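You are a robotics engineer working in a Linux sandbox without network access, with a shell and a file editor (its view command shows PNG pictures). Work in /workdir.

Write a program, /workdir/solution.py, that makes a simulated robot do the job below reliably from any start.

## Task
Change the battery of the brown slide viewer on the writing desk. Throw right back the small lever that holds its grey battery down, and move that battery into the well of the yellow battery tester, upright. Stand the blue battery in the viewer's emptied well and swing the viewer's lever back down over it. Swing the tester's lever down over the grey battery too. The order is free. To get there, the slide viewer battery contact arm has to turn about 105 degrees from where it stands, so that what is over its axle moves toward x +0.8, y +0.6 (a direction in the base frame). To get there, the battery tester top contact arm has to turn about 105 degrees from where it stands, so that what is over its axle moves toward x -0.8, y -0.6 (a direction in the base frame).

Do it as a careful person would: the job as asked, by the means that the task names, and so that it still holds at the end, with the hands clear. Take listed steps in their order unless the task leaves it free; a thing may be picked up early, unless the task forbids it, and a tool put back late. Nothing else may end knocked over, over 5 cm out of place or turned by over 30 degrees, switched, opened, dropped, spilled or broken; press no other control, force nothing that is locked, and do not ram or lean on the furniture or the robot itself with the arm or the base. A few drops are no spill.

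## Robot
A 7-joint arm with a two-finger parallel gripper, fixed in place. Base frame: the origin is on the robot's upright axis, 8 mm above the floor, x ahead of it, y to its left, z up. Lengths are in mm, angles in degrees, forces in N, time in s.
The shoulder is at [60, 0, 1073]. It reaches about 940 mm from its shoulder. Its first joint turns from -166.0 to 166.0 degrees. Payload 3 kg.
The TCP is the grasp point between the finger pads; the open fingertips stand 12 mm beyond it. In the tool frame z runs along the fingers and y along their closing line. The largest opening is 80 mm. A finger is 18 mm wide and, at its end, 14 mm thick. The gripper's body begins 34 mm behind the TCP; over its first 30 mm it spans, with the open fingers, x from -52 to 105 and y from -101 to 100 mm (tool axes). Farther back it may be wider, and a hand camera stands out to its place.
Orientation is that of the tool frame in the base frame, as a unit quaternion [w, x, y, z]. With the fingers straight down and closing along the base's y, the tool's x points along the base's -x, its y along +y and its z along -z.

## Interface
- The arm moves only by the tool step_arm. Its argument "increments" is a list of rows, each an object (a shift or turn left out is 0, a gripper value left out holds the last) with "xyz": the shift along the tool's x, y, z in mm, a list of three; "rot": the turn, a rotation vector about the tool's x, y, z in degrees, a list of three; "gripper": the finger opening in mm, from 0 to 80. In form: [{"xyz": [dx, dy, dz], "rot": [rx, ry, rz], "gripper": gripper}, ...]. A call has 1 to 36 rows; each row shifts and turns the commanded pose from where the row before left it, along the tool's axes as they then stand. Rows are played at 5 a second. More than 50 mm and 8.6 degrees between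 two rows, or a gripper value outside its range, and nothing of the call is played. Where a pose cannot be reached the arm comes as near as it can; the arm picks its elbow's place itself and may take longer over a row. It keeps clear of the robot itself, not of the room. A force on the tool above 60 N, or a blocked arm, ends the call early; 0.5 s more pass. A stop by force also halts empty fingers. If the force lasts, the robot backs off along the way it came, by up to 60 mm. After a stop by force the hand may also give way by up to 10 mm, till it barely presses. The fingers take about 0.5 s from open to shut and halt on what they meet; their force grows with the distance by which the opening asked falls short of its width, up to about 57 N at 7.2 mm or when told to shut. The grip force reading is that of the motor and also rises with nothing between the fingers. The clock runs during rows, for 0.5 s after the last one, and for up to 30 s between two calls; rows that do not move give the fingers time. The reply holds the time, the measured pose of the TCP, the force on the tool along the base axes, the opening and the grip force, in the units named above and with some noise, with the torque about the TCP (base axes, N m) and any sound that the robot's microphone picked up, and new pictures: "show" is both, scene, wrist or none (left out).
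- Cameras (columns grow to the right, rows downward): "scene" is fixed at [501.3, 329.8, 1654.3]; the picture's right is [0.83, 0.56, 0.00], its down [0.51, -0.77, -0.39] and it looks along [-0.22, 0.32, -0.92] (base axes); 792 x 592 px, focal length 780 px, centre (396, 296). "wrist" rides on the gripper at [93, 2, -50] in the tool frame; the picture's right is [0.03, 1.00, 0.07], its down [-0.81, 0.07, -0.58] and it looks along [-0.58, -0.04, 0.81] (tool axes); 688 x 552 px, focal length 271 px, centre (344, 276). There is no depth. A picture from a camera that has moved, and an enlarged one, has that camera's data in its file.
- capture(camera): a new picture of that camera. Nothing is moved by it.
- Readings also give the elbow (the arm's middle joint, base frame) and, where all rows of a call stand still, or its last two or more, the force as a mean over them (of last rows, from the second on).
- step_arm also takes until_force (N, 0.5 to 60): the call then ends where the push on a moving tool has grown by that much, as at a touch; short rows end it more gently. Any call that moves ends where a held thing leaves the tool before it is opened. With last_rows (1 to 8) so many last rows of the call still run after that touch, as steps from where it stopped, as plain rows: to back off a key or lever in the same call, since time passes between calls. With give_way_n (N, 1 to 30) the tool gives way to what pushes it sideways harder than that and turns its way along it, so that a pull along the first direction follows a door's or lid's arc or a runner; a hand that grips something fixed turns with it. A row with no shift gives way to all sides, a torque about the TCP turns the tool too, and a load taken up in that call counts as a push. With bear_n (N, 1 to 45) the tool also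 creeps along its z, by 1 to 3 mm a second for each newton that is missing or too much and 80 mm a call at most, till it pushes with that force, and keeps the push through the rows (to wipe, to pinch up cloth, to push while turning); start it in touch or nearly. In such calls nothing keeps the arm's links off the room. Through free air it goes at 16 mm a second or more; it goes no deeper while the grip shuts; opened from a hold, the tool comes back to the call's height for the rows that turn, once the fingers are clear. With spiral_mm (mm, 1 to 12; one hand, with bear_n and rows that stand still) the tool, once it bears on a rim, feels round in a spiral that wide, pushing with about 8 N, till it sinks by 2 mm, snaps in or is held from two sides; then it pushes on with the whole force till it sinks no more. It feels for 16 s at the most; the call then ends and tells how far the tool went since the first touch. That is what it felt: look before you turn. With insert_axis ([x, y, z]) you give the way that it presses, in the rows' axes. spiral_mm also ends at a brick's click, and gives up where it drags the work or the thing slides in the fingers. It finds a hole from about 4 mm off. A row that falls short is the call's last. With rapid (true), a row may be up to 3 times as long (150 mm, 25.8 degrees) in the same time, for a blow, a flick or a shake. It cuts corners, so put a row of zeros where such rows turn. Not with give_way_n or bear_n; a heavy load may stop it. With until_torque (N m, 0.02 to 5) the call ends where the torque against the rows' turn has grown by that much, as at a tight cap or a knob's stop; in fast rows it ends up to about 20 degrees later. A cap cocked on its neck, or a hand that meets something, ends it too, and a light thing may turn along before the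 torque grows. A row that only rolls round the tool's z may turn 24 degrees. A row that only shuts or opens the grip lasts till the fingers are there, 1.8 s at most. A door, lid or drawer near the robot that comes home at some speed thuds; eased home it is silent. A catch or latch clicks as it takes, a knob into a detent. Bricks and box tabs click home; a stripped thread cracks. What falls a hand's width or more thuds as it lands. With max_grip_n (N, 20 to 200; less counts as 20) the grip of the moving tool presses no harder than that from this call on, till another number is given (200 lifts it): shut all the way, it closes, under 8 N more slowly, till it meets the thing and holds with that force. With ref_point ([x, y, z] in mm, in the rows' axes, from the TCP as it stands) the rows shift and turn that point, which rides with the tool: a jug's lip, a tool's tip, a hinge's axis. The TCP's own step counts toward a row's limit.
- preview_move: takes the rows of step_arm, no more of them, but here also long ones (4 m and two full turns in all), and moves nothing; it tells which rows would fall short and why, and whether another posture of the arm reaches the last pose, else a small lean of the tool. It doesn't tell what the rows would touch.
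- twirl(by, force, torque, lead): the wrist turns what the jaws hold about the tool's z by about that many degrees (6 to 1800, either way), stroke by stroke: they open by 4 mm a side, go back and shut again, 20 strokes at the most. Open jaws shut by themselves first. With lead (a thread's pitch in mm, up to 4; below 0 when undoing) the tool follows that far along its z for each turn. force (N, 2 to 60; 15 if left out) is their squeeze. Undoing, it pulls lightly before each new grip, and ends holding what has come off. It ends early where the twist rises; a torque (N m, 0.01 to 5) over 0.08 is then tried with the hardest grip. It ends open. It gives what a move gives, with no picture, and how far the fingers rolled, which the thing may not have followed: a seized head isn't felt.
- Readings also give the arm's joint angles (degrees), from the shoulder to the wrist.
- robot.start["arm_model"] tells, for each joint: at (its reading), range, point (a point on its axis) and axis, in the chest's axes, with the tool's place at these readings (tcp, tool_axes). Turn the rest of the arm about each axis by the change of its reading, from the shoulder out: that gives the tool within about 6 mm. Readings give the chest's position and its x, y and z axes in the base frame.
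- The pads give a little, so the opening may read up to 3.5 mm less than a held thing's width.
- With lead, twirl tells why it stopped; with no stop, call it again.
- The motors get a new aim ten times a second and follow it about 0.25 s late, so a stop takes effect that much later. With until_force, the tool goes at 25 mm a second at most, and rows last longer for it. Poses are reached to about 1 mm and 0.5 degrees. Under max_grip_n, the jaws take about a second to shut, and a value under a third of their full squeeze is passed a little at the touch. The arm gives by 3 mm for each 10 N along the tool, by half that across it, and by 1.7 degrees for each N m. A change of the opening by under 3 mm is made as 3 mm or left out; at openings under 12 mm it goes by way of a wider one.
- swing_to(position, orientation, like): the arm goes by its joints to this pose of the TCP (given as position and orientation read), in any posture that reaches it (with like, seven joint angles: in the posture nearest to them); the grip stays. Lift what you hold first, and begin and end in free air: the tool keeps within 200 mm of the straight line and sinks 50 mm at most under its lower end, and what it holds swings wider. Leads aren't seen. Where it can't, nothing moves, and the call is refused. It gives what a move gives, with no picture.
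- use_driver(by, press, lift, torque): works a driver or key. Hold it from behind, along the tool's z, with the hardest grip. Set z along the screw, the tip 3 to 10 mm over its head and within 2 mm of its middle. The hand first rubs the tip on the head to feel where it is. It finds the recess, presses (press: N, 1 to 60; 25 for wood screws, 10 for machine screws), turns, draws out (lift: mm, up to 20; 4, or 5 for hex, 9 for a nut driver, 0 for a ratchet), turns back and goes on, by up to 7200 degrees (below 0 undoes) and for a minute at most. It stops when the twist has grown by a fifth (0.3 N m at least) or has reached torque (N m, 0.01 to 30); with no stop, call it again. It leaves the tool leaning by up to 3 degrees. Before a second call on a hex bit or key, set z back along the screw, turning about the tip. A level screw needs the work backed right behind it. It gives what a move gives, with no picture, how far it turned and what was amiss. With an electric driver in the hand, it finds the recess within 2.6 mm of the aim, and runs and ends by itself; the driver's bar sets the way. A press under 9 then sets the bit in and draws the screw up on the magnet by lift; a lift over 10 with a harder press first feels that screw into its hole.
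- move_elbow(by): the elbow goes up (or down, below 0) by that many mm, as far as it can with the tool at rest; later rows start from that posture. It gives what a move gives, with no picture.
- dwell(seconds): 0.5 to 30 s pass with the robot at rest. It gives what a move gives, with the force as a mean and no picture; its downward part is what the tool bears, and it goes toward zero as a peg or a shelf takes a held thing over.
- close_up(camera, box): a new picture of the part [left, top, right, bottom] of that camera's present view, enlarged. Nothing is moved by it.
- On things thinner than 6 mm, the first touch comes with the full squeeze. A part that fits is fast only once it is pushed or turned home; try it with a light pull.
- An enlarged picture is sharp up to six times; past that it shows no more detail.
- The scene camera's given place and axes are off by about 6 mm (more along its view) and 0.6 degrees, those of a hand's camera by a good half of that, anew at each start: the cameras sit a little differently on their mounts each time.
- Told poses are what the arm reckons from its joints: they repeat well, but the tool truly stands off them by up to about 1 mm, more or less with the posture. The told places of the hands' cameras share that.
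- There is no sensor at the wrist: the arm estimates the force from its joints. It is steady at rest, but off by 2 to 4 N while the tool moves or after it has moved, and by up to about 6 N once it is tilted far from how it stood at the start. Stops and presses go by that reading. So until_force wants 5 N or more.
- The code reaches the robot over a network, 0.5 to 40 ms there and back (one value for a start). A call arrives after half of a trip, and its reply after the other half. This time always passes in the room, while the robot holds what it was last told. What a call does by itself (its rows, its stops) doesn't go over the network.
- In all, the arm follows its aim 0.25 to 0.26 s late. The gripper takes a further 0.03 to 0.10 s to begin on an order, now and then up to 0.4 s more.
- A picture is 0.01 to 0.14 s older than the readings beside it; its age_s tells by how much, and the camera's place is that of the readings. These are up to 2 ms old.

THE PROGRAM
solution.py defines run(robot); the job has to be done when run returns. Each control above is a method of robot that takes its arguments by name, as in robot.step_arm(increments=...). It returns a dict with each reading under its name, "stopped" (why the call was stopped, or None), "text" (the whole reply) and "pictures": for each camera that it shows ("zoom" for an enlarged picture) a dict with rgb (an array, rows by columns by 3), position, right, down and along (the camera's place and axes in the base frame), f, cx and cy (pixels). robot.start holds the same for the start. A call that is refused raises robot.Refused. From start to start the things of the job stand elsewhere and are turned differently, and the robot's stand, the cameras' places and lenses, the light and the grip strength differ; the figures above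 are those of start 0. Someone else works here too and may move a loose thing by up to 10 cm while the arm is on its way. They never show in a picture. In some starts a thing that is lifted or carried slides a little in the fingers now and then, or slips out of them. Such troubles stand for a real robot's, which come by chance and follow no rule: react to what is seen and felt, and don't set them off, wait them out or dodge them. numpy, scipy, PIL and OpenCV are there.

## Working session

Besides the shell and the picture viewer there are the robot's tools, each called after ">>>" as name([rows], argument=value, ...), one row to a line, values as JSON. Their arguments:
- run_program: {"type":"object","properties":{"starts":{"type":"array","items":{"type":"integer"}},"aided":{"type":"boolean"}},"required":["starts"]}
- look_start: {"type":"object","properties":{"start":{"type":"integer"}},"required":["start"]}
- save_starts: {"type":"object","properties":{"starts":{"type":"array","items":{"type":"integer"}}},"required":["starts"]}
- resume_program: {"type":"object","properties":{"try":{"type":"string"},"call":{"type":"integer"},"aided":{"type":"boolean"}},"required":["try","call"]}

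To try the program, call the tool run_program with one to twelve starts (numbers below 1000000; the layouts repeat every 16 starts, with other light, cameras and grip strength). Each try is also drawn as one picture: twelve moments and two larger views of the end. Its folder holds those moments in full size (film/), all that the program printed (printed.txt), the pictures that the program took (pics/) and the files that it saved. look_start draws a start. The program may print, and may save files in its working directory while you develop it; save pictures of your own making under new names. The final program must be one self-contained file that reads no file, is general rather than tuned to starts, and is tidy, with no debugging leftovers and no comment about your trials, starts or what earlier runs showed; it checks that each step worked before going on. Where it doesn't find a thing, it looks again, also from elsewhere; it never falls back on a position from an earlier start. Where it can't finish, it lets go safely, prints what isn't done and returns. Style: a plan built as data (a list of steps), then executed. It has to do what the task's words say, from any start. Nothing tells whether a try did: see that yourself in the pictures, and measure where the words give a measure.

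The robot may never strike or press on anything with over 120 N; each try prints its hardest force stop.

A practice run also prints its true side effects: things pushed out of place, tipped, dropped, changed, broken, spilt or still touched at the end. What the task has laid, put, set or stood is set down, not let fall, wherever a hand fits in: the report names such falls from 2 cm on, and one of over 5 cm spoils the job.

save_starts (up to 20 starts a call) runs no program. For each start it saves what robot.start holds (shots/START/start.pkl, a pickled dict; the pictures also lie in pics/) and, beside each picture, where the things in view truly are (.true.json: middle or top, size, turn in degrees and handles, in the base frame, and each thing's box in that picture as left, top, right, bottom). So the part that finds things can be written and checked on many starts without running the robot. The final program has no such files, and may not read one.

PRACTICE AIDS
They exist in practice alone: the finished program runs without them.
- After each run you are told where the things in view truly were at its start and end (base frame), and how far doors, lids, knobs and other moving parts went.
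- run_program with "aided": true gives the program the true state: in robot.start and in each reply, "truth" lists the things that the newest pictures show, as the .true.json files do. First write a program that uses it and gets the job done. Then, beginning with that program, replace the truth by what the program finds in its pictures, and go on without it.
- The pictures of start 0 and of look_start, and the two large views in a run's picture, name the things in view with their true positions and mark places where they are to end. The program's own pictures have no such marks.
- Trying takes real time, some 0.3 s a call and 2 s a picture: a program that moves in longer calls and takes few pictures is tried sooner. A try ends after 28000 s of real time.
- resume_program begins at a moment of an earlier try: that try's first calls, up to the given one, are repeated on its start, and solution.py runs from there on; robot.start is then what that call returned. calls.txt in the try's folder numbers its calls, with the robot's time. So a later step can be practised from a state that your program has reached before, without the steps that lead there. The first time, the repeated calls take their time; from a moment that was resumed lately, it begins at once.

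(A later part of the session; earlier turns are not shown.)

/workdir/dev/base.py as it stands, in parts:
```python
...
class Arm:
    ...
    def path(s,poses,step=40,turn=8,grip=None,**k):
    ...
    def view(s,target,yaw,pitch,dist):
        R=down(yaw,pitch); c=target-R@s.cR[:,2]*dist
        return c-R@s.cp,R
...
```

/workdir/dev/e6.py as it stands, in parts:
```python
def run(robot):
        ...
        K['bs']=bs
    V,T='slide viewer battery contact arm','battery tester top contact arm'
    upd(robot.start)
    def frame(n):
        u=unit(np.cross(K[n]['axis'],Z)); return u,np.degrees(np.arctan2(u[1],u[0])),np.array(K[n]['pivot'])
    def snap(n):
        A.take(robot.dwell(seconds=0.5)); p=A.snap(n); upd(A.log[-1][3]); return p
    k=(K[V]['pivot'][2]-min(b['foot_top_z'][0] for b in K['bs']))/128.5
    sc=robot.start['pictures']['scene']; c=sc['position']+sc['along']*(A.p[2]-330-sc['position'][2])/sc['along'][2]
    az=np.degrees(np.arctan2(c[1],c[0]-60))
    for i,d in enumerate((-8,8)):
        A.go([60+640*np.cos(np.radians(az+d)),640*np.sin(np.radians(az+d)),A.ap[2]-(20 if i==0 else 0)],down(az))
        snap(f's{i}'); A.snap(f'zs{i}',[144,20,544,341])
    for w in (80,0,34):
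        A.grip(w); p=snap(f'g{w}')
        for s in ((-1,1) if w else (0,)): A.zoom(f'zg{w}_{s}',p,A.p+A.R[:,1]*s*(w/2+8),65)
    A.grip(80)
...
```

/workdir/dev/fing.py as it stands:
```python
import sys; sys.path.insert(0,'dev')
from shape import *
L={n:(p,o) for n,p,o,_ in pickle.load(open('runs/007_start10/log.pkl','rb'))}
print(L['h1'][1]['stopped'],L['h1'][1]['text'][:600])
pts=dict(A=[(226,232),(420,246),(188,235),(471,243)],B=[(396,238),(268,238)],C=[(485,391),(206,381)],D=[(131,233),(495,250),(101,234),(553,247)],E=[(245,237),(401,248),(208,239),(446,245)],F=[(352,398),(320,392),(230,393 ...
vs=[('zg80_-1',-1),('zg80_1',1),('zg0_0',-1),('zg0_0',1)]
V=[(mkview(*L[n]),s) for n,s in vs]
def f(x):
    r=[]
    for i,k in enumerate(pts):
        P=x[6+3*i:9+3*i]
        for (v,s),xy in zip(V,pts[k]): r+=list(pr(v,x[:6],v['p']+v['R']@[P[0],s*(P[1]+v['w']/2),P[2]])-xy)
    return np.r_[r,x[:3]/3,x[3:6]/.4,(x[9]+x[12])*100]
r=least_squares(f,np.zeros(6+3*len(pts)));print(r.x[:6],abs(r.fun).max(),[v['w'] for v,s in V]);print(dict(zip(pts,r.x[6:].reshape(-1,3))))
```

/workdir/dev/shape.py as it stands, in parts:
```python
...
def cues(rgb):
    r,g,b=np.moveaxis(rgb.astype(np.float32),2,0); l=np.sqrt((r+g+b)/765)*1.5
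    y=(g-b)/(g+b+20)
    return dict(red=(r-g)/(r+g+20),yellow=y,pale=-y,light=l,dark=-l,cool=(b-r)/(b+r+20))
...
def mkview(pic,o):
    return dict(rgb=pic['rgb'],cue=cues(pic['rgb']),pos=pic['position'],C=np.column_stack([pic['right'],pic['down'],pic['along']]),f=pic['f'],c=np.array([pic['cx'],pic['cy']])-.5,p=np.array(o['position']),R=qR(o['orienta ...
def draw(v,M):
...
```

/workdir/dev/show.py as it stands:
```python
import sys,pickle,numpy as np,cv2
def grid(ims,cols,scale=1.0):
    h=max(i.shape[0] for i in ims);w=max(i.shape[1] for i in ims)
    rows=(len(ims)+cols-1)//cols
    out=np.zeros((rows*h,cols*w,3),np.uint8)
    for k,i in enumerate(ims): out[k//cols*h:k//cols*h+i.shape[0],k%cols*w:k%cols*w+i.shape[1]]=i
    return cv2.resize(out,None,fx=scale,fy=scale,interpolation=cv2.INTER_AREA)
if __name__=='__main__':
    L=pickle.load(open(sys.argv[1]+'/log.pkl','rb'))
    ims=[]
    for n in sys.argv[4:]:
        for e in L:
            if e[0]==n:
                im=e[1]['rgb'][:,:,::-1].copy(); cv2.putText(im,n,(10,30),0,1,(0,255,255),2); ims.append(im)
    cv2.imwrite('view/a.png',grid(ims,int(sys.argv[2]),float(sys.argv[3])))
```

```bash
cd /workdir; sed -i 's/s\*(P\[1\]+v\[.w.\]\/2)/s*(P[1]+(v["w"] or x[-1])\/2)/; s/(x\[9\]+x\[12\])\*100\]/(x[18]+x[21])*100,(x[10]+x[13])*100]/; s/np.zeros(6+3\*len(pts))/np.zeros(7+3*len(pts))/; s/r.x\[6:\].reshape(-1,3))))/r.x[6:-1].reshape(-1,3))),r.x[-1])/' dev/fing.py; python3 dev/fing.py
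cat > src/a_head.py <<'E'
"""Change the slide viewer's battery and put the old one into the battery tester.

Things are measured by fitting the outlines of simple shape models to pictures
of the hand camera. Both devices are light and their levers stiff, so a lever is
gripped by its sides and the hand turns with it, a short stroke at a time.
Lengths are in mm and angles in degrees.
"""
import itertools
from collections import namedtuple

import cv2
import numpy as np
from scipy.ndimage import gaussian_filter1d
from scipy.spatial.transform import Rotation

X, Y, Z = np.eye(3)


class Failure(Exception):
    """A step did not work."""


# ---------------------------------------------------------------- geometry

def norm(v):
    return np.linalg.norm(v, axis=-1)


def unit(v):
    v = np.asarray(v, float)
    return v / np.maximum(norm(v), 1e-9)[..., None]


def turn(rotvec):
    return Rotation.from_rotvec(rotvec, degrees=True).as_matrix()


def rotvec_of(matrix):
    return Rotation.from_matrix(matrix).as_rotvec(degrees=True)


def heading(yaw):
    return np.array([np.cos(np.radians(yaw)), np.sin(np.radians(yaw)), 0.0])


def yaw_of(v):
    return float(np.degrees(np.arctan2(v[1], v[0])))


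def wrap(angle):
    return (angle + 180) % 360 - 180


def at_height(point, z):
    return np.array([point[0], point[1], z])


def tool_axes(yaw, pitch):
    """Fingers down, then swung by pitch toward yaw, the way the camera looks."""
    return turn(Z * yaw) @ turn(Y * (180 - pitch))


Pose = namedtuple("Pose", "p R")


class Block:
    """A box with rounded edges, and the colour cue that sets it off."""

    def __init__(self, lo, hi, radius=0.0, cue=None, spacing=5.0):
        self.lo, self.hi = np.add(lo, radius), np.subtract(hi, radius)
        self.radius, self.cue = radius, cue
        self.edges = []
        for i, a, b in itertools.product(range(3), (-1, 1), (-1, 1)):
            first, second = a * np.eye(3)[i - 1], b * np.eye(3)[i - 2]
            half = (self.hi - self.lo) / 2
            count = int(round(2 * half[i] / spacing))
            for n in range(count):
                along = np.eye(3)[i] * 0.9 * ((2 * n + 1) / count - 1)
                self.edges.append((self.lo + half * (1 + first + second + along), first, second))
        corners = list(itertools.product(*zip(self.lo, self.hi)))
        self.points = np.array([e[0] for e in self.edges] + corners)


class Solid:
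    """A block as it stands in the room."""

    def __init__(self, block, origin, axes, scale=1.0):
        self.block, self.origin, self.axes, self.scale = block, origin, axes, scale
        self.radius = block.radius * scale

    def local(self, points):
        return (points - self.origin) @ self.axes / self.scale

    def points(self):
        return self.origin + self.scale * self.block.points @ self.axes.T

    def distance(self, points):
        q = self.local(points)
        out = np.maximum(self.block.lo - q, q - self.block.hi)
        return (norm(np.maximum(out, 0)) + np.minimum(out.max(-1), 0)) * self.scale - self.radius

    def hides(self, eye, points):
        start = self.local(eye)
        way = self.local(points) - start + 1e-9
        margin = 0.7 * self.block.radius
        ends = np.array([(self.block.lo - margin - start) / way,
                         (self.block.hi + margin - start) / way])
        enter, leave = ends.min(0).max(1), ends.max(0).min(1)
        return (enter > 0) & (enter < leave) & (enter < 1 - 1.5 / norm(way))


def gap(some, others):
    """The least distance between two groups of solids."""
    least = np.inf
    for group, rest in ((some, others), (others, some)):
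        points = np.vstack([s.points() for s in group])
        radii = np.concatenate([np.full(len(s.block.points), s.radius) for s in group])
        least = min(least, *((s.distance(points) - radii).min() for s in rest))
    return least


E
cat > src/c_vision.py <<'E'
# ------------------------------------------------------------------ vision

class View:
    """A picture with its camera, its colour cues and the solids that block it."""

    def __init__(self, picture, eye, axes, blockers=()):
        self.rgb, self.eye, self.axes, self.blockers = picture["rgb"], eye, axes, list(blockers)
        self.f = picture["f"]
        self.centre = np.array([picture["cx"], picture["cy"]]) - 0.5
        self.size = np.array(self.rgb.shape[1::-1])
        r, g, b = np.moveaxis(self.rgb.astype(np.float32), 2, 0)
        self.cues = np.dstack([(r - g) / (r + g + 20), (g - b) / (g + b + 20),
                               1.5 * np.sqrt((r + g + b) / 765)])

    def project(self, points):
        q = (points - self.eye) @ self.axes
        return self.centre + self.f * q[..., :2] / np.maximum(q[..., 2:], 1.0)

    def rays(self, pixels):
        q = (np.asarray(pixels) - self.centre) / self.f
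        return unit(q @ self.axes[:, :2].T + self.axes[:, 2])

    def on_level(self, pixels, z):
        rays = self.rays(pixels)
        return self.eye + rays * (z - self.eye[2]) / np.minimum(rays[..., 2:], -0.05)

    def inside(self, pixels):
        return ((pixels > 1) & (pixels < self.size - 2)).all(-1)

    def pixel_size(self, points):
        """The length that a pixel covers near these points."""
        return max(float(np.median((points - self.eye) @ self.axes[:, 2])), 20.0) / self.f

    def blobs(self, test, least=6):
        """The pixels of each patch whose (red, yellow, light) cues pass the test."""
        mask = test(*np.moveaxis(cv2.GaussianBlur(self.cues, (0, 0), 0.8), 2, 0))
        mask = cv2.morphologyEx(mask.astype(np.uint8), cv2.MORPH_CLOSE, np.ones((3, 3), np.uint8))
        count, labels, stats, _ = cv2.connectedComponentsWithStats(mask)
        return [np.argwhere(labels == i)[:, ::-1].astype(float)
                for i in range(1, count) if stats[i, cv2.CC_STAT_AREA] >= least]


def sample(image, pixels):
    flat = pixels.reshape(len(pixels), -1, 2).astype(np.float32)
    values = cv2.remap(image, flat, None, cv2.INTER_LINEAR, borderMode=cv2.BORDER_REPLICATE)
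    return values.reshape(pixels.shape[:-1] + image.shape[2:])


Outline = namedtuple("Outline", "index side points along outward")
Match = namedtuple("Match", "view index side rays pixel expected")


def outline(model, state, view, blockers=()):
    """The points of the model's outline that this view should show."""
    points, along, faces, radius = model.place(state)
    sight = points - view.eye
    facing = (faces * sight[:, None]).sum(2) < 0
    side = np.where(facing[:, 0], 1.0, -1.0)
    outward = unit(np.cross(along, sight)) * side[:, None]
    points = points + outward * radius[:, None]
    index = np.flatnonzero((facing[:, 0] != facing[:, 1]) & view.inside(view.project(points)))
    for solid in model.solids(state) + view.blockers + list(blockers):
        index = index[~solid.hides(view.eye, points[index] + 0.2 * outward[index])]
    return Outline(index, side[index], points[index], along[index], outward[index])


def match(model, state, view, window, blockers=()):
    """For each point of the outline, the best edge within the window across it."""
    line = outline(model, state, view, blockers)
    if len(line.index) == 0:
        return Match(view, line.index, line.side, np.zeros((0, 3)), 1.0, line.index)
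    pixel = view.pixel_size(line.points)
    window = max(window, 2 * pixel)
    step = max(pixel / 2, window / 25)
    across = np.arange(-window - 8 * step, window + 8.5 * step, step)
    strip = (line.points[:, None, None] + across[:, None, None] * line.outward[:, None, None]
             + np.linspace(-0.8, 0.8, 5)[:, None] * line.along[:, None, None])
    profile = sample(view.cues, view.project(strip)).mean(2)
    drop = -6.25 * gaussian_filter1d(profile, 2.5, axis=1, order=1)
    cue = model.cues[line.index]
    strength = np.where(cue.any(1)[:, None], (drop * cue[:, None]).sum(2), norm(drop))
    before, here, after = strength[:, :-2], strength[:, 1:-1], strength[:, 2:]
    offsets = across[1:-1]
    peaks = (here > before) & (here >= after) & (here > 0.04) & (abs(offsets) <= window)
    best = np.argmax(peaks * np.sqrt(abs(here)) * np.exp(-0.7 * (offsets / window) ** 2), 1)
    pick = np.arange(len(best)), best
    bend = np.minimum(before[pick] - 2 * here[pick] + after[pick], -1e-9)
    offset = offsets[best] + step * (before[pick] - after[pick]) / (2 * bend)
    found = peaks[pick]
    rays = unit(line.points + offset[:, None] * line.outward - view.eye)
    return Match(view, line.index[found], line.side[found], rays[found], pixel, line.index)


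def misfit(model, state, matches):
    """How far each matched edge lies outside the model's outline."""
    points, along, _, radius = model.place(state)
    errors = []
    for m in matches:
        sight = points[m.index] - m.view.eye
        outward = unit(np.cross(along[m.index], sight)) * m.side[:, None]
        errors.append((outward * m.rays).sum(1) * norm(sight) - radius[m.index])
    return np.concatenate(errors)


Fit = namedtuple("Fit", "state quality")


def fit(model, guess, spread, views, windows=(3, 1.5, 0.7), blockers=()):
    """Refine a state known to within spread. Quality: the share of the outline found."""
    guess, spread = np.array(guess, float), np.array(spread, float)
    basis = np.diag(spread)[spread > 0]
    shift = np.zeros(len(basis))
    for window in windows:
        matches = [match(model, guess + shift @ basis, v, window, blockers) for v in views]
        noise = np.concatenate([np.full(len(m.index), 0.12 + 0.4 * m.pixel) for m in matches])
        if len(noise) < 8:
            return Fit(guess, 0.0)
        for tolerance in (window / 2, window / 4, window / 8, window / 8):
            state = guess + shift @ basis
            error = misfit(model, state, matches)
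            slope = np.array([misfit(model, state + 0.01 * b, matches) - error for b in basis]) * 100
            weight = (2 * noise) ** -2 / (1 + (error / np.maximum(noise, tolerance)) ** 2) ** 2
            shift -= np.linalg.solve((slope * weight) @ slope.T + np.eye(len(basis)),
                                     (slope * weight) @ error + shift)
    state = guess + shift @ basis
    agreement = np.exp(-0.5 * (misfit(model, state, matches) / (1.5 * noise)) ** 2).sum()
    return Fit(state, agreement / max(sum(len(m.expected) for m in matches), 20))


def best_fit(fits):
    return max(fits, key=lambda f: f.quality, default=Fit(None, 0.0))


E
cat > src/b_models.py <<'E'
# ------------------------------------------------------------ shape models

# How a part differs from what lies around it, in the cues (red, yellow, light).
RED, YELLOW, PALE, LIGHT, DARK, ANY = X, Y, -Y, Z, -Z, np.zeros(3)

Mark = namedtuple("Mark", "link point along faces radius cue")


class Model:
    """Marks on the edges of a shape, on rigid links that a state vector places."""

    def __init__(self, blocks=(), marks=()):
        self.blocks = list(blocks)
        marks = list(marks) + [
            Mark(link, point, np.cross(second, first), (first, second), block.radius, block.cue)
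            for link, block in self.blocks if block.cue is not None
            for point, first, second in block.edges]
        self.links, self.points, self.along, self.faces, self.radii, self.cues = (
            np.array(column) for column in zip(*marks))

    def frames(self, state):
        """The links' origins and axes, and the scale."""
        raise NotImplementedError

    def place(self, state):
        origins, axes, scale = self.frames(state)
        axes = np.array(axes)[self.links]
        points = np.array(origins)[self.links] + scale * np.einsum("nij,nj->ni", axes, self.points)
        return (points, np.einsum("nij,nj->ni", axes, self.along),
                np.einsum("nij,nfj->nfi", axes, self.faces), scale * self.radii)

    def solids(self, state):
        origins, axes, scale = self.frames(state)
        return [Solid(block, origins[link], axes[link], scale) for link, block in self.blocks]


class DeviceModel(Model):
    """A device with a well and a lever. State: x, y, z, yaw, scale, lever angle.

    The origin is the middle of the well's floor, and x points to the lever's axle.
    """

    def __init__(self, body, lever, axle, floor):
        super().__init__([(0, b) for b in body] + [(1, b) for b in lever])
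        self.axle, self.floor = np.array(axle), floor

    def frames(self, state):
        axes = turn(Z * state[3])
        axle = state[:3] + state[4] * axes @ self.axle
        return (state[:3], axle), (axes, axes @ turn(Y * state[5])), state[4]


class FingerModel(Model):
    """The fingers as the hand camera shows them. State: shift, turn about the camera."""

    def __init__(self, edges, tool, eye, opening):
        self.tool, self.eye = tool, eye
        marks = []
        for (start, end, outward, cue), side in itertools.product(edges, (1, -1)):
            mirror = np.array([1, side, 1])
            start, end = (mirror * (np.array(p) + Y * opening / 2) for p in (start, end))
            sight = start - (eye - tool.p) @ tool.R
            along = unit(end - start)
            along *= np.sign(np.cross(along, sight) @ (mirror * outward))
            marks += [Mark(0, start + t * (end - start), along, (-sight, sight), 0.0, cue)
                      for t in np.linspace(0.15, 0.85, 7)]
        super().__init__(marks=marks)

    def frames(self, state):
        skew = turn(state[3:])
        origin = self.eye + state[:3] + skew @ (self.tool.p - self.eye)
        return (origin,), (skew @ self.tool.R,), 1.0


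E
cat > dev/off.py <<'E'
import sys,pickle,glob; sys.path.insert(0,'dev')
for f in ('a_head','b_models','c_vision'): exec(open(f'src/{f}.py').read())
from show import grid
from scipy.optimize import least_squares
np.set_printoptions(precision=2,suppress=True,linewidth=200)
def load(d): return {n:(p,o,t) for n,p,o,t in pickle.load(open(d+'/log.pkl','rb'))}
def tool(o): return Pose(np.array(o['position']),Rotation.from_quat(np.roll(o['orientation'],-1)).as_matrix())
def raw(p): return View(p,p['position'],np.column_stack([p['right'],p['down'],p['along']]))
def draw(model,state,v,win=.7,blockers=(),txt=''):
    im=v.rgb[:,:,::-1].copy(); l=outline(model,state,v,blockers); m=match(model,state,v,win,blockers)
    for a in v.project(l.points): cv2.circle(im,tuple(np.int32(a*16)),28,(255,255,0),-1,cv2.LINE_AA,4)
    for a in v.project(v.eye+m.rays*100): cv2.circle(im,tuple(np.int32(a*16)),20,(255,0,255),-1,cv2.LINE_AA,4)
    cv2.putText(im,txt,(10,30),0,.9,(0,255,255),2)
    return im
E
cat > dev/f2.py <<'E'
exec(open('dev/off.py').read())
def edges(s):
    xf,yb,yo,zt,zr,yl,zb,ye,ze,yi,zi=s
    return [((xf,yb,zr),(xf,yb,9.5),Y,DARK),((xf,1,zt),(xf,yb,zt),Z,ANY),((xf,yb,zt),(xf,yo-.7,zt),Z,LIGHT),((xf,yl,zr),(-xf,yl,zr),Y,DARK),((-xf,0,zb),(-xf,yl,zb),-X,ANY),
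      ((xf,yo+1.4,zr),(xf+1.3,ye,-22),Y,LIGHT),((-xf,yl,zr),(-xf-1.3,yi,-22),-Y,ANY)][:5]
s0=np.array([8.7,9.3,14.1,11.,-4.6,7.9,-4.1,26,0,19,0])
D=[]
for d in ['runs/007_start10','runs/007_start9','runs/007_start4']:
    L=load(d); D.append([(raw(L[n][0]),tool(L[n][1]),L[n][1]['grip_width']) for n in ('zg80_-1','zg80_1','zg34_-1','zg34_1')])
s=s0.copy()
for rep in range(2):
    xs=[]
    for V in D:
        for i in (2,0):
            m=FingerModel(edges(s),V[i][1],V[i][0].eye,V[i][2]); f=fit(m,np.zeros(6),[3,3,3,.35,.35,.35],[V[i][0],V[i+1][0]],(7,4,2,1,.5)); print(f)
        xs.append(f.state)
    Ms=[[match(FingerModel(edges(s),t,v.eye,w),x,v,.8) for v,t,w in V] for V,x in zip(D,xs)]
    def F(y):
        r=[(y[:11]-s0)*np.r_[3,.1,.1,.1,3,np.full(6,.1)]]
        for V,M,x in zip(D,Ms,y[11:].reshape(-1,6)):
            r+=[misfit(FingerModel(edges(y[:11]),t,v.eye,w),x,[m]) for (v,t,w),m in zip(V,M)]+[x/[3,3,3,.35,.35,.35]*.2]
        return np.concatenate(r)
    r=least_squares(F,np.r_[s,np.ravel(xs)],loss='soft_l1',f_scale=.1);s=r.x[:11];print(s,np.median(abs(r.fun)));print(r.x[11:].reshape(-1,6))
cv2.imwrite('view/a.png',grid([draw(FingerModel(edges(s),t,v.eye,w),x,v) for V,x in zip(D,xs) for v,t,w in V[:2]],3,.6))
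E
python3 dev/f2.py
```

```text
None t: 145.8
position: [264.4, 662.9, 832.0]
orientation: [0.162, 0.37, 0.912, -0.064]
contact_force: [-0.4, -0.4, -1.0]
mean force: [-0.36, -0.45, -0.94]
torque: [-0.05, 0.02, -0.05]
grip_width: 0.0
finger_force: 19.0
joint angles: [118.1, 71.6, -62.8, 78.2, 43.5, 71.3, 100.7]
elbow: [-22.1, 310.0, 1136.9]
chest position: [0.0, 0.1, 1072.9]
chest axes: [[1.0, 0.0, 0.0], [0.0, 1.0, 0.0], [0.0, 0.0, 1.0]]
[ 0.69  0.43  0.34  0.01 -0.15 -0.07] 3.0484230584731904 [80.2, 80.2, 0.0, 0.0]
{'A': array([ 8.63,  9.49, -2.99]), 'B': array([ 9.39, -0.35, -3.37]), 'C': array([-9.47,  0.35, -2.6 ]), 'D': array([ 8.72, 14.42, -3.2 ]), 'E': array([ 8.96,  8.1 , -3.42]), 'F': array([-8.96,  8.11, -3.54]), 'G': array([ 8.9 ,  9.47, 11.33])} -2.221662856300984
Fit(state=array([-0.3 , -1.43, -0.54,  0.05,  0.11, -0.12]), quality=np.float64(0.9800444263134553))
Fit(state=array([-0.06, -0.95, -1.06,  0.09,  0.07, -0.12]), quality=np.float64(0.949215751069876))
Fit(state=array([-4.99, -5.63,  8.43,  0.11, -0.09, -0.04]), quality=np.float64(0.9542920211272269))
Fit(state=array([-1.17, -4.07,  1.54,  0.02,  0.04, -0.09]), quality=np.float64(0.3021112152198809))
Fit(state=array([-1.08, -1.3 ,  1.97,  0.02, -0.11,  0.05]), quality=np.float64(0.9764955022562779))
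Fit(state=array([-0.91, -1.01,  1.69,  0.05, -0.12,  0.04]), quality=np.float64(0.9485299014648043))
[ 8.7   9.69 14.06 11.21 -4.6   8.23 -4.28 26.   -0.   19.   -0.  ] 0.03373378187483564
[[ 0.43 -0.49 -1.27  0.06  0.15 -0.07]
 [-0.92 -3.46  1.15  0.03  0.01 -0.18]
 [-0.46 -0.48  1.47 -0.01 -0.06  0.06]]
Fit(state=array([ 0.29, -0.49, -1.19,  0.02,  0.11, -0.12]), quality=np.float64(0.9797746597313531))
Fit(state=array([ 0.29, -0.36, -1.3 ,  0.03,  0.1 , -0.12]), quality=np.float64(0.9843886252333073))
Fit(state=array([-4.28, -4.76,  7.89,  0.08, -0.06, -0.04]), quality=np.float64(0.9588337611200326))
Fit(state=array([-5.12, -4.69,  6.51,  0.88,  0.99, -0.93]), quality=np.float64(0.5097682083668035))
Fit(state=array([-0.48, -0.41,  1.41, -0.01, -0.09,  0.04]), quality=np.float64(0.9796549133022603))
Fit(state=array([-0.59, -0.42,  1.49, -0.02, -0.08,  0.01]), quality=np.float64(0.9808923445894537))
[ 8.7   9.69 13.97 11.2  -4.6   8.29 -4.31 26.    0.   19.    0.  ] 0.03795964002007618
[[ 0.48 -0.44 -1.29  0.04  0.16 -0.06]
 [-3.67 -5.64  6.3   1.31  1.4  -0.47]
 [-0.44 -0.41  1.46 -0.03 -0.05  0.05]]
```

View /workdir/view/a.png

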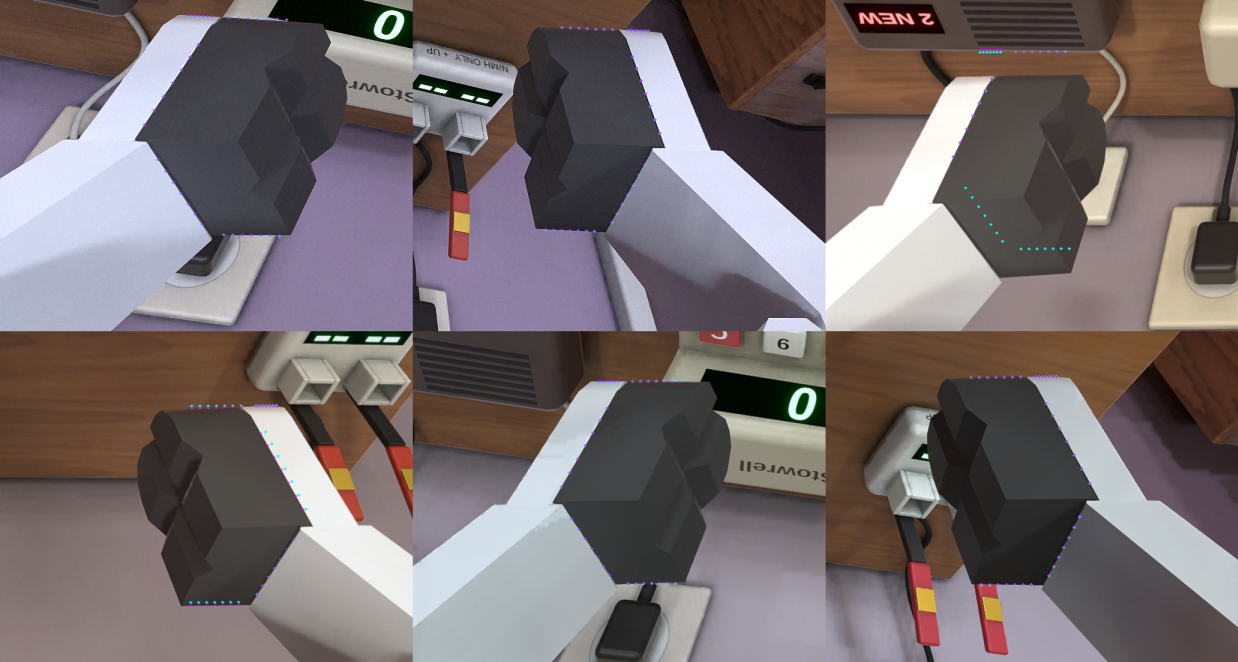

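```bash
cd /workdir; cat >> src/b_models.py <<'E'
# Edges of one finger's dark pad: start, end, outward direction and cue.
PAD_EDGES = (((8.7, 9.7, -4.6), (8.7, 9.7, 9.5), Y, DARK),
             ((8.7, 1.0, 11.2), (8.7, 9.7, 11.2), Z, ANY),
             ((8.7, 9.7, 11.2), (8.7, 13.4, 11.2), Z, LIGHT),
             ((8.7, 8.25, -4.6), (-8.7, 8.25, -4.6), Y, DARK),
             ((-8.7, 0.0, -4.3), (-8.7, 8.25, -4.3), -X, ANY))

E
cat >> dev/off.py <<'E'
FING=[Block((-10.5,0,-5),(10.5,15,12)),Block((-10.5,7,-36),(10.5,28,-5))]
def fingers(t,w): return [Solid(b,t.p+t.R[:,1]*s*w/2,t.R*[1,s,1]) for b in FING for s in(1,-1)]+[Solid(Block((-21,-101,-70),(21,101,-34)),t.p,t.R)]
def calib(L):
    V=[(raw(L[n][0]),tool(L[n][1]),L[n][1]['grip_width']) for n in ('zg34_-1','zg34_1','zg80_-1','zg80_1')]
    v,t,w=V[0]; m=FingerModel(PAD_EDGES,t,v.eye,w)
    f=best_fit(fit(m,np.r_[v.axes@[a,b,0],0,0,0],[5,5,5,0,0,0],[V[0][0],V[1][0]],(4,2,1)) for a in(0,-5,5) for b in(0,-5,5))
    v,t,w=V[2]; m=FingerModel(PAD_EDGES,t,v.eye,w)
    f=fit(m,f.state,[3,3,3,.35,.35,.35],[V[2][0],V[3][0]],(2,1,.5))
    (o,),(R,),_=m.frames(f.state)
    eye=t.p+t.R@R.T@(v.eye-o); axes=t.R@R.T@v.axes
    de,dA=v.axes.T@(eye-v.eye),v.axes.T@axes
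    def mk(n):
        p,o,_=L[n]; A=np.column_stack([p['right'],p['down'],p['along']])
        v=View(p,p['position']+A@de,A@dA,fingers(tool(o),o['grip_width'])); v.tool=tool(o); v.name=n; return v
    return mk,f
def truth(L,n):
    K={}
    for m in L:
        t=L[m][2]['truth']; bs=[]
        for t in (t['things'] if isinstance(t,dict) else t):
            if t['name']=='battery': bs.append(t)
            else: K[t['name']]=t
        K['bs']=bs
        if m==n: return K
def tstate(L,n,dev):
    K=truth(L,n); K0=truth(L,'s0'); k=(K0['slide viewer battery contact arm']['pivot'][2]-min(b['foot_top_z'][0] for b in K0['bs']))/128.5
    l,w=(K['slide viewer battery contact arm'],K['slide viewer battery well']) if dev=='v' else (K['battery tester top contact arm'],K['battery tester well'])
    return np.r_[w['top'],w['yaw']+90,k,l['now']]
E
cat > dev/s2.py <<'E'
exec(open('dev/off.py').read())
dev=sys.argv[1]
S=dict(pu=20.5,pz=54,l0=3,l1=45,lw=8.,lt=3,lr=2.3,cw=12.5,ch=19,p0=17.3,p1=23.5,pw=5.5,s0=13.7,s1=27.2,sw=6.8,sz=4,ci=9.5)
if dev=='t': S.update(pu=19.2,lw=7.7,l1=44,p0=16,p1=22.2,pw=5.2,s0=12.6,s1=25.4,sw=6.4,t0=-82,t1=18.2,tw=38.3,tr=8,d0=-43,d1=-23.5,dw=26.3,b0=-73,b1=-55,bw=15,bh=5)
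else: S.update(g0=-91,g1=-73,ga=23,gb=57,gh=40,gl=34,v0=-124,v1=-19,va=-24,vb=104,vr=13,vh=34)
def build(s):
    g=type('g',(),dict(zip(S,s)))
    body=[Block((g.p0,-g.pw,0),(g.p1,g.pw,g.pz-3),.7,DARK,spacing=5.9),Block((-g.cw,-g.cw,0),(g.cw,g.cw,g.ch),.7,DARK if dev=='t' else ANY,spacing=3.9)]
    if dev=='t': body+=[Block((g.t0,-g.tw,-28),(g.t1,g.tw,0),g.tr,YELLOW,spacing=12),Block((g.d0,-g.dw,.3),(g.d1,g.dw,.3),0,PALE,spacing=6.5),Block((g.b0,-g.bw,0),(g.b1,g.bw,g.bh),1,PALE,spacing=14.5)]
    else: body+=[Block((g.g0,g.ga,g.gl),(g.g1,g.gb,g.gh),1.2,LIGHT,spacing=15.5),Block((g.v0,g.va,-74.5),(g.v1,g.vb,g.vh),g.vr,ANY,spacing=26),Block((-7,-7,0),(7,7,50),4)]
    return DeviceModel(body,[Block((-g.l1,-g.lw,-g.lt),(g.l0,g.lw,g.lt),g.lr,RED,spacing=5.4),Block((-g.s1,-g.sw,-g.sz),(-g.s0,g.sw,-g.lt),0,YELLOW,spacing=4.4)],(g.pu,0,g.pz),0)
s0=np.array(list(S.values()),float);s=s0.copy();n=len(s)
G=[]
for di,d in enumerate(['runs/007_start10','runs/007_start9','runs/007_start4']):
    L=load(d); mk,f=calib(L); print(f)
    for names in ([[f'zt{i}' for i in range(5)]] if dev=='t' else [[f'zv{i}' for i in range(5)],[f'zve{i}' for i in range(3)]]):
        G.append((di,[mk(m) for m in names],tstate(L,names[0],dev)))
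xs=[fit(build(s),t,[2,2,2,2,.005,.3],V,(3,2)).state for _,V,t in G]
for _,V,_ in G:
    for v in V: v.e0,v.a0=v.eye,v.axes
y=np.r_[s,np.zeros(12),np.ravel(xs)];cache={}
def model(s):
    key=s.tobytes()
    if key not in cache: cache[key]=build(s)
    return cache[key]
def setcam(y):
    for di,V,_ in G:
        for v in V:
            Q=v.tool.R@turn(y[n+3+3*di:n+6+3*di])@v.tool.R.T
            v.eye=v.tool.p+Q@(v.e0-v.tool.p)+v.tool.R@y[n:n+3]; v.axes=Q@v.a0
for win in (2.5,2,1.2,.8):
    setcam(y); Ms=[[match(model(y[:n]),x,v,win) for v in V] for (_,V,_),x in zip(G,y[n+12:].reshape(-1,6))]
    def F(y):
        setcam(y); m=model(y[:n]); X_=y[n+12:].reshape(-1,6)
        e=np.concatenate([misfit(m,x,M) for x,M in zip(X_,Ms)]); c=win/6
        return np.concatenate([np.sign(e)*c*np.sqrt(np.log1p((e/c)**2)),(y[:n]-s0)*np.where(np.arange(n)<2,1,.2),y[n:n+3]*.3,y[n+3:n+12]*2]+[(x-t)/[.5,.5,.4,.5,.002,.1]*.6 for x,(_,_,t) in zip(X_,G)])
    r=least_squares(F,y,max_nfev=10,x_scale='jac');y=r.x;print(win,np.median(abs(r.fun)),y[n:n+12])
print({k:round(float(a),2) for k,a in zip(S,y)})
for x,(_,_,t) in zip(y[n+12:].reshape(-1,6),G): print((x-t)*[1,1,1,1,100,1])
setcam(y);X_=y[n+12:].reshape(-1,6)
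cv2.imwrite(f'view/{dev}.png',grid([draw(model(y[:n]),X_[g],G[g][1][i]) for g,i in (((0,1),(1,2),(2,3)) if dev=='t' else ((0,1),(3,1),(5,2)))],3,.85))
E
(python3 dev/s2.py t > t.txt 2>&1 &  python3 dev/s2.py v > v.txt 2>&1; wait); cat t.txt v.txt; python3 -c "
import cv2,numpy as np
cv2.imwrite('view/a.png',np.vstack([cv2.imread('view/t.png'),cv2.imread('view/v.png')]))"
```

```text
Fit(state=array([ 0.31, -0.37, -1.36,  0.05,  0.1 , -0.12]), quality=np.float64(0.9843831986888443))
Fit(state=array([-4.33, -4.79,  8.12, -0.  , -0.02, -0.07]), quality=np.float64(0.9798559749239847))
Fit(state=array([-0.57, -0.39,  1.5 , -0.04, -0.07,  0.01]), quality=np.float64(0.9808130651747015))
Traceback (most recent call last):
  File "/workdir/dev/s2.py", line 37, in <module>
    r=least_squares(F,y,max_nfev=10,x_scale='jac');y=r.x;print(win,np.median(abs(r.fun)),y[n:n+12])
  File "/workdir/dev/s2.py", line 35, in F
    e=np.concatenate([misfit(m,x,M) for x,M in zip(X_,Ms)]); c=win/6
                      ~~~~~~^^^^^^^
  File "<string>", line 99, in misfit
IndexError: index 280 is out of bounds for axis 0 with size 280
Fit(state=array([ 0.31, -0.37, -1.36,  0.05,  0.1 , -0.12]), quality=np.float64(0.9843831986888443))
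Fit(state=array([-4.33, -4.79,  8.12, -0.  , -0.02, -0.07]), quality=np.float64(0.9798559749239847))
Fit(state=array([-0.57, -0.39,  1.5 , -0.04, -0.07,  0.01]), quality=np.float64(0.9808130651747015))
Traceback (most recent call last):
  File "/workdir/dev/s2.py", line 37, in <module>
    r=least_squares(F,y,max_nfev=10,x_scale='jac');y=r.x;print(win,np.median(abs(r.fun)),y[n:n+12])
  File "/workdir/dev/s2.py", line 35, in F
    e=np.concatenate([misfit(m,x,M) for x,M in zip(X_,Ms)]); c=win/6
                      ~~~~~~^^^^^^^
  File "<string>", line 99, in misfit
IndexError: index 224 is out of bounds for axis 0 with size 224[ WARN:0@0.006] global loadsave.cpp:275 findDecoder imread_('view/t.png'): can't open/read file: check file path/integrity
[ WARN:0@0.006] global loadsave.cpp:275 findDecoder imread_('view/v.png'): can't open/read file: check file path/integrity
Traceback (most recent call last):
  File "<string>", line 3, in <module>
    cv2.imwrite('view/a.png',np.vstack([cv2.imread('view/t.png'),cv2.imread('view/v.png')]))
    ~~~~~~~~~~~^^^^^^^^^^^^^^^^^^^^^^^^^^^^^^^^^^^^^^^^^^^^^^^^^^^^^^^^^^^^^^^^^^^^^^^^^^^^^
cv2.error: OpenCV(4.12.0) :-1: error: (-5:Bad argument) in function 'imwrite'
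> Overload resolution failed:
>  - img data type = object is not supported
>  - Expected Ptr<cv::UMat> for argument 'img'
```

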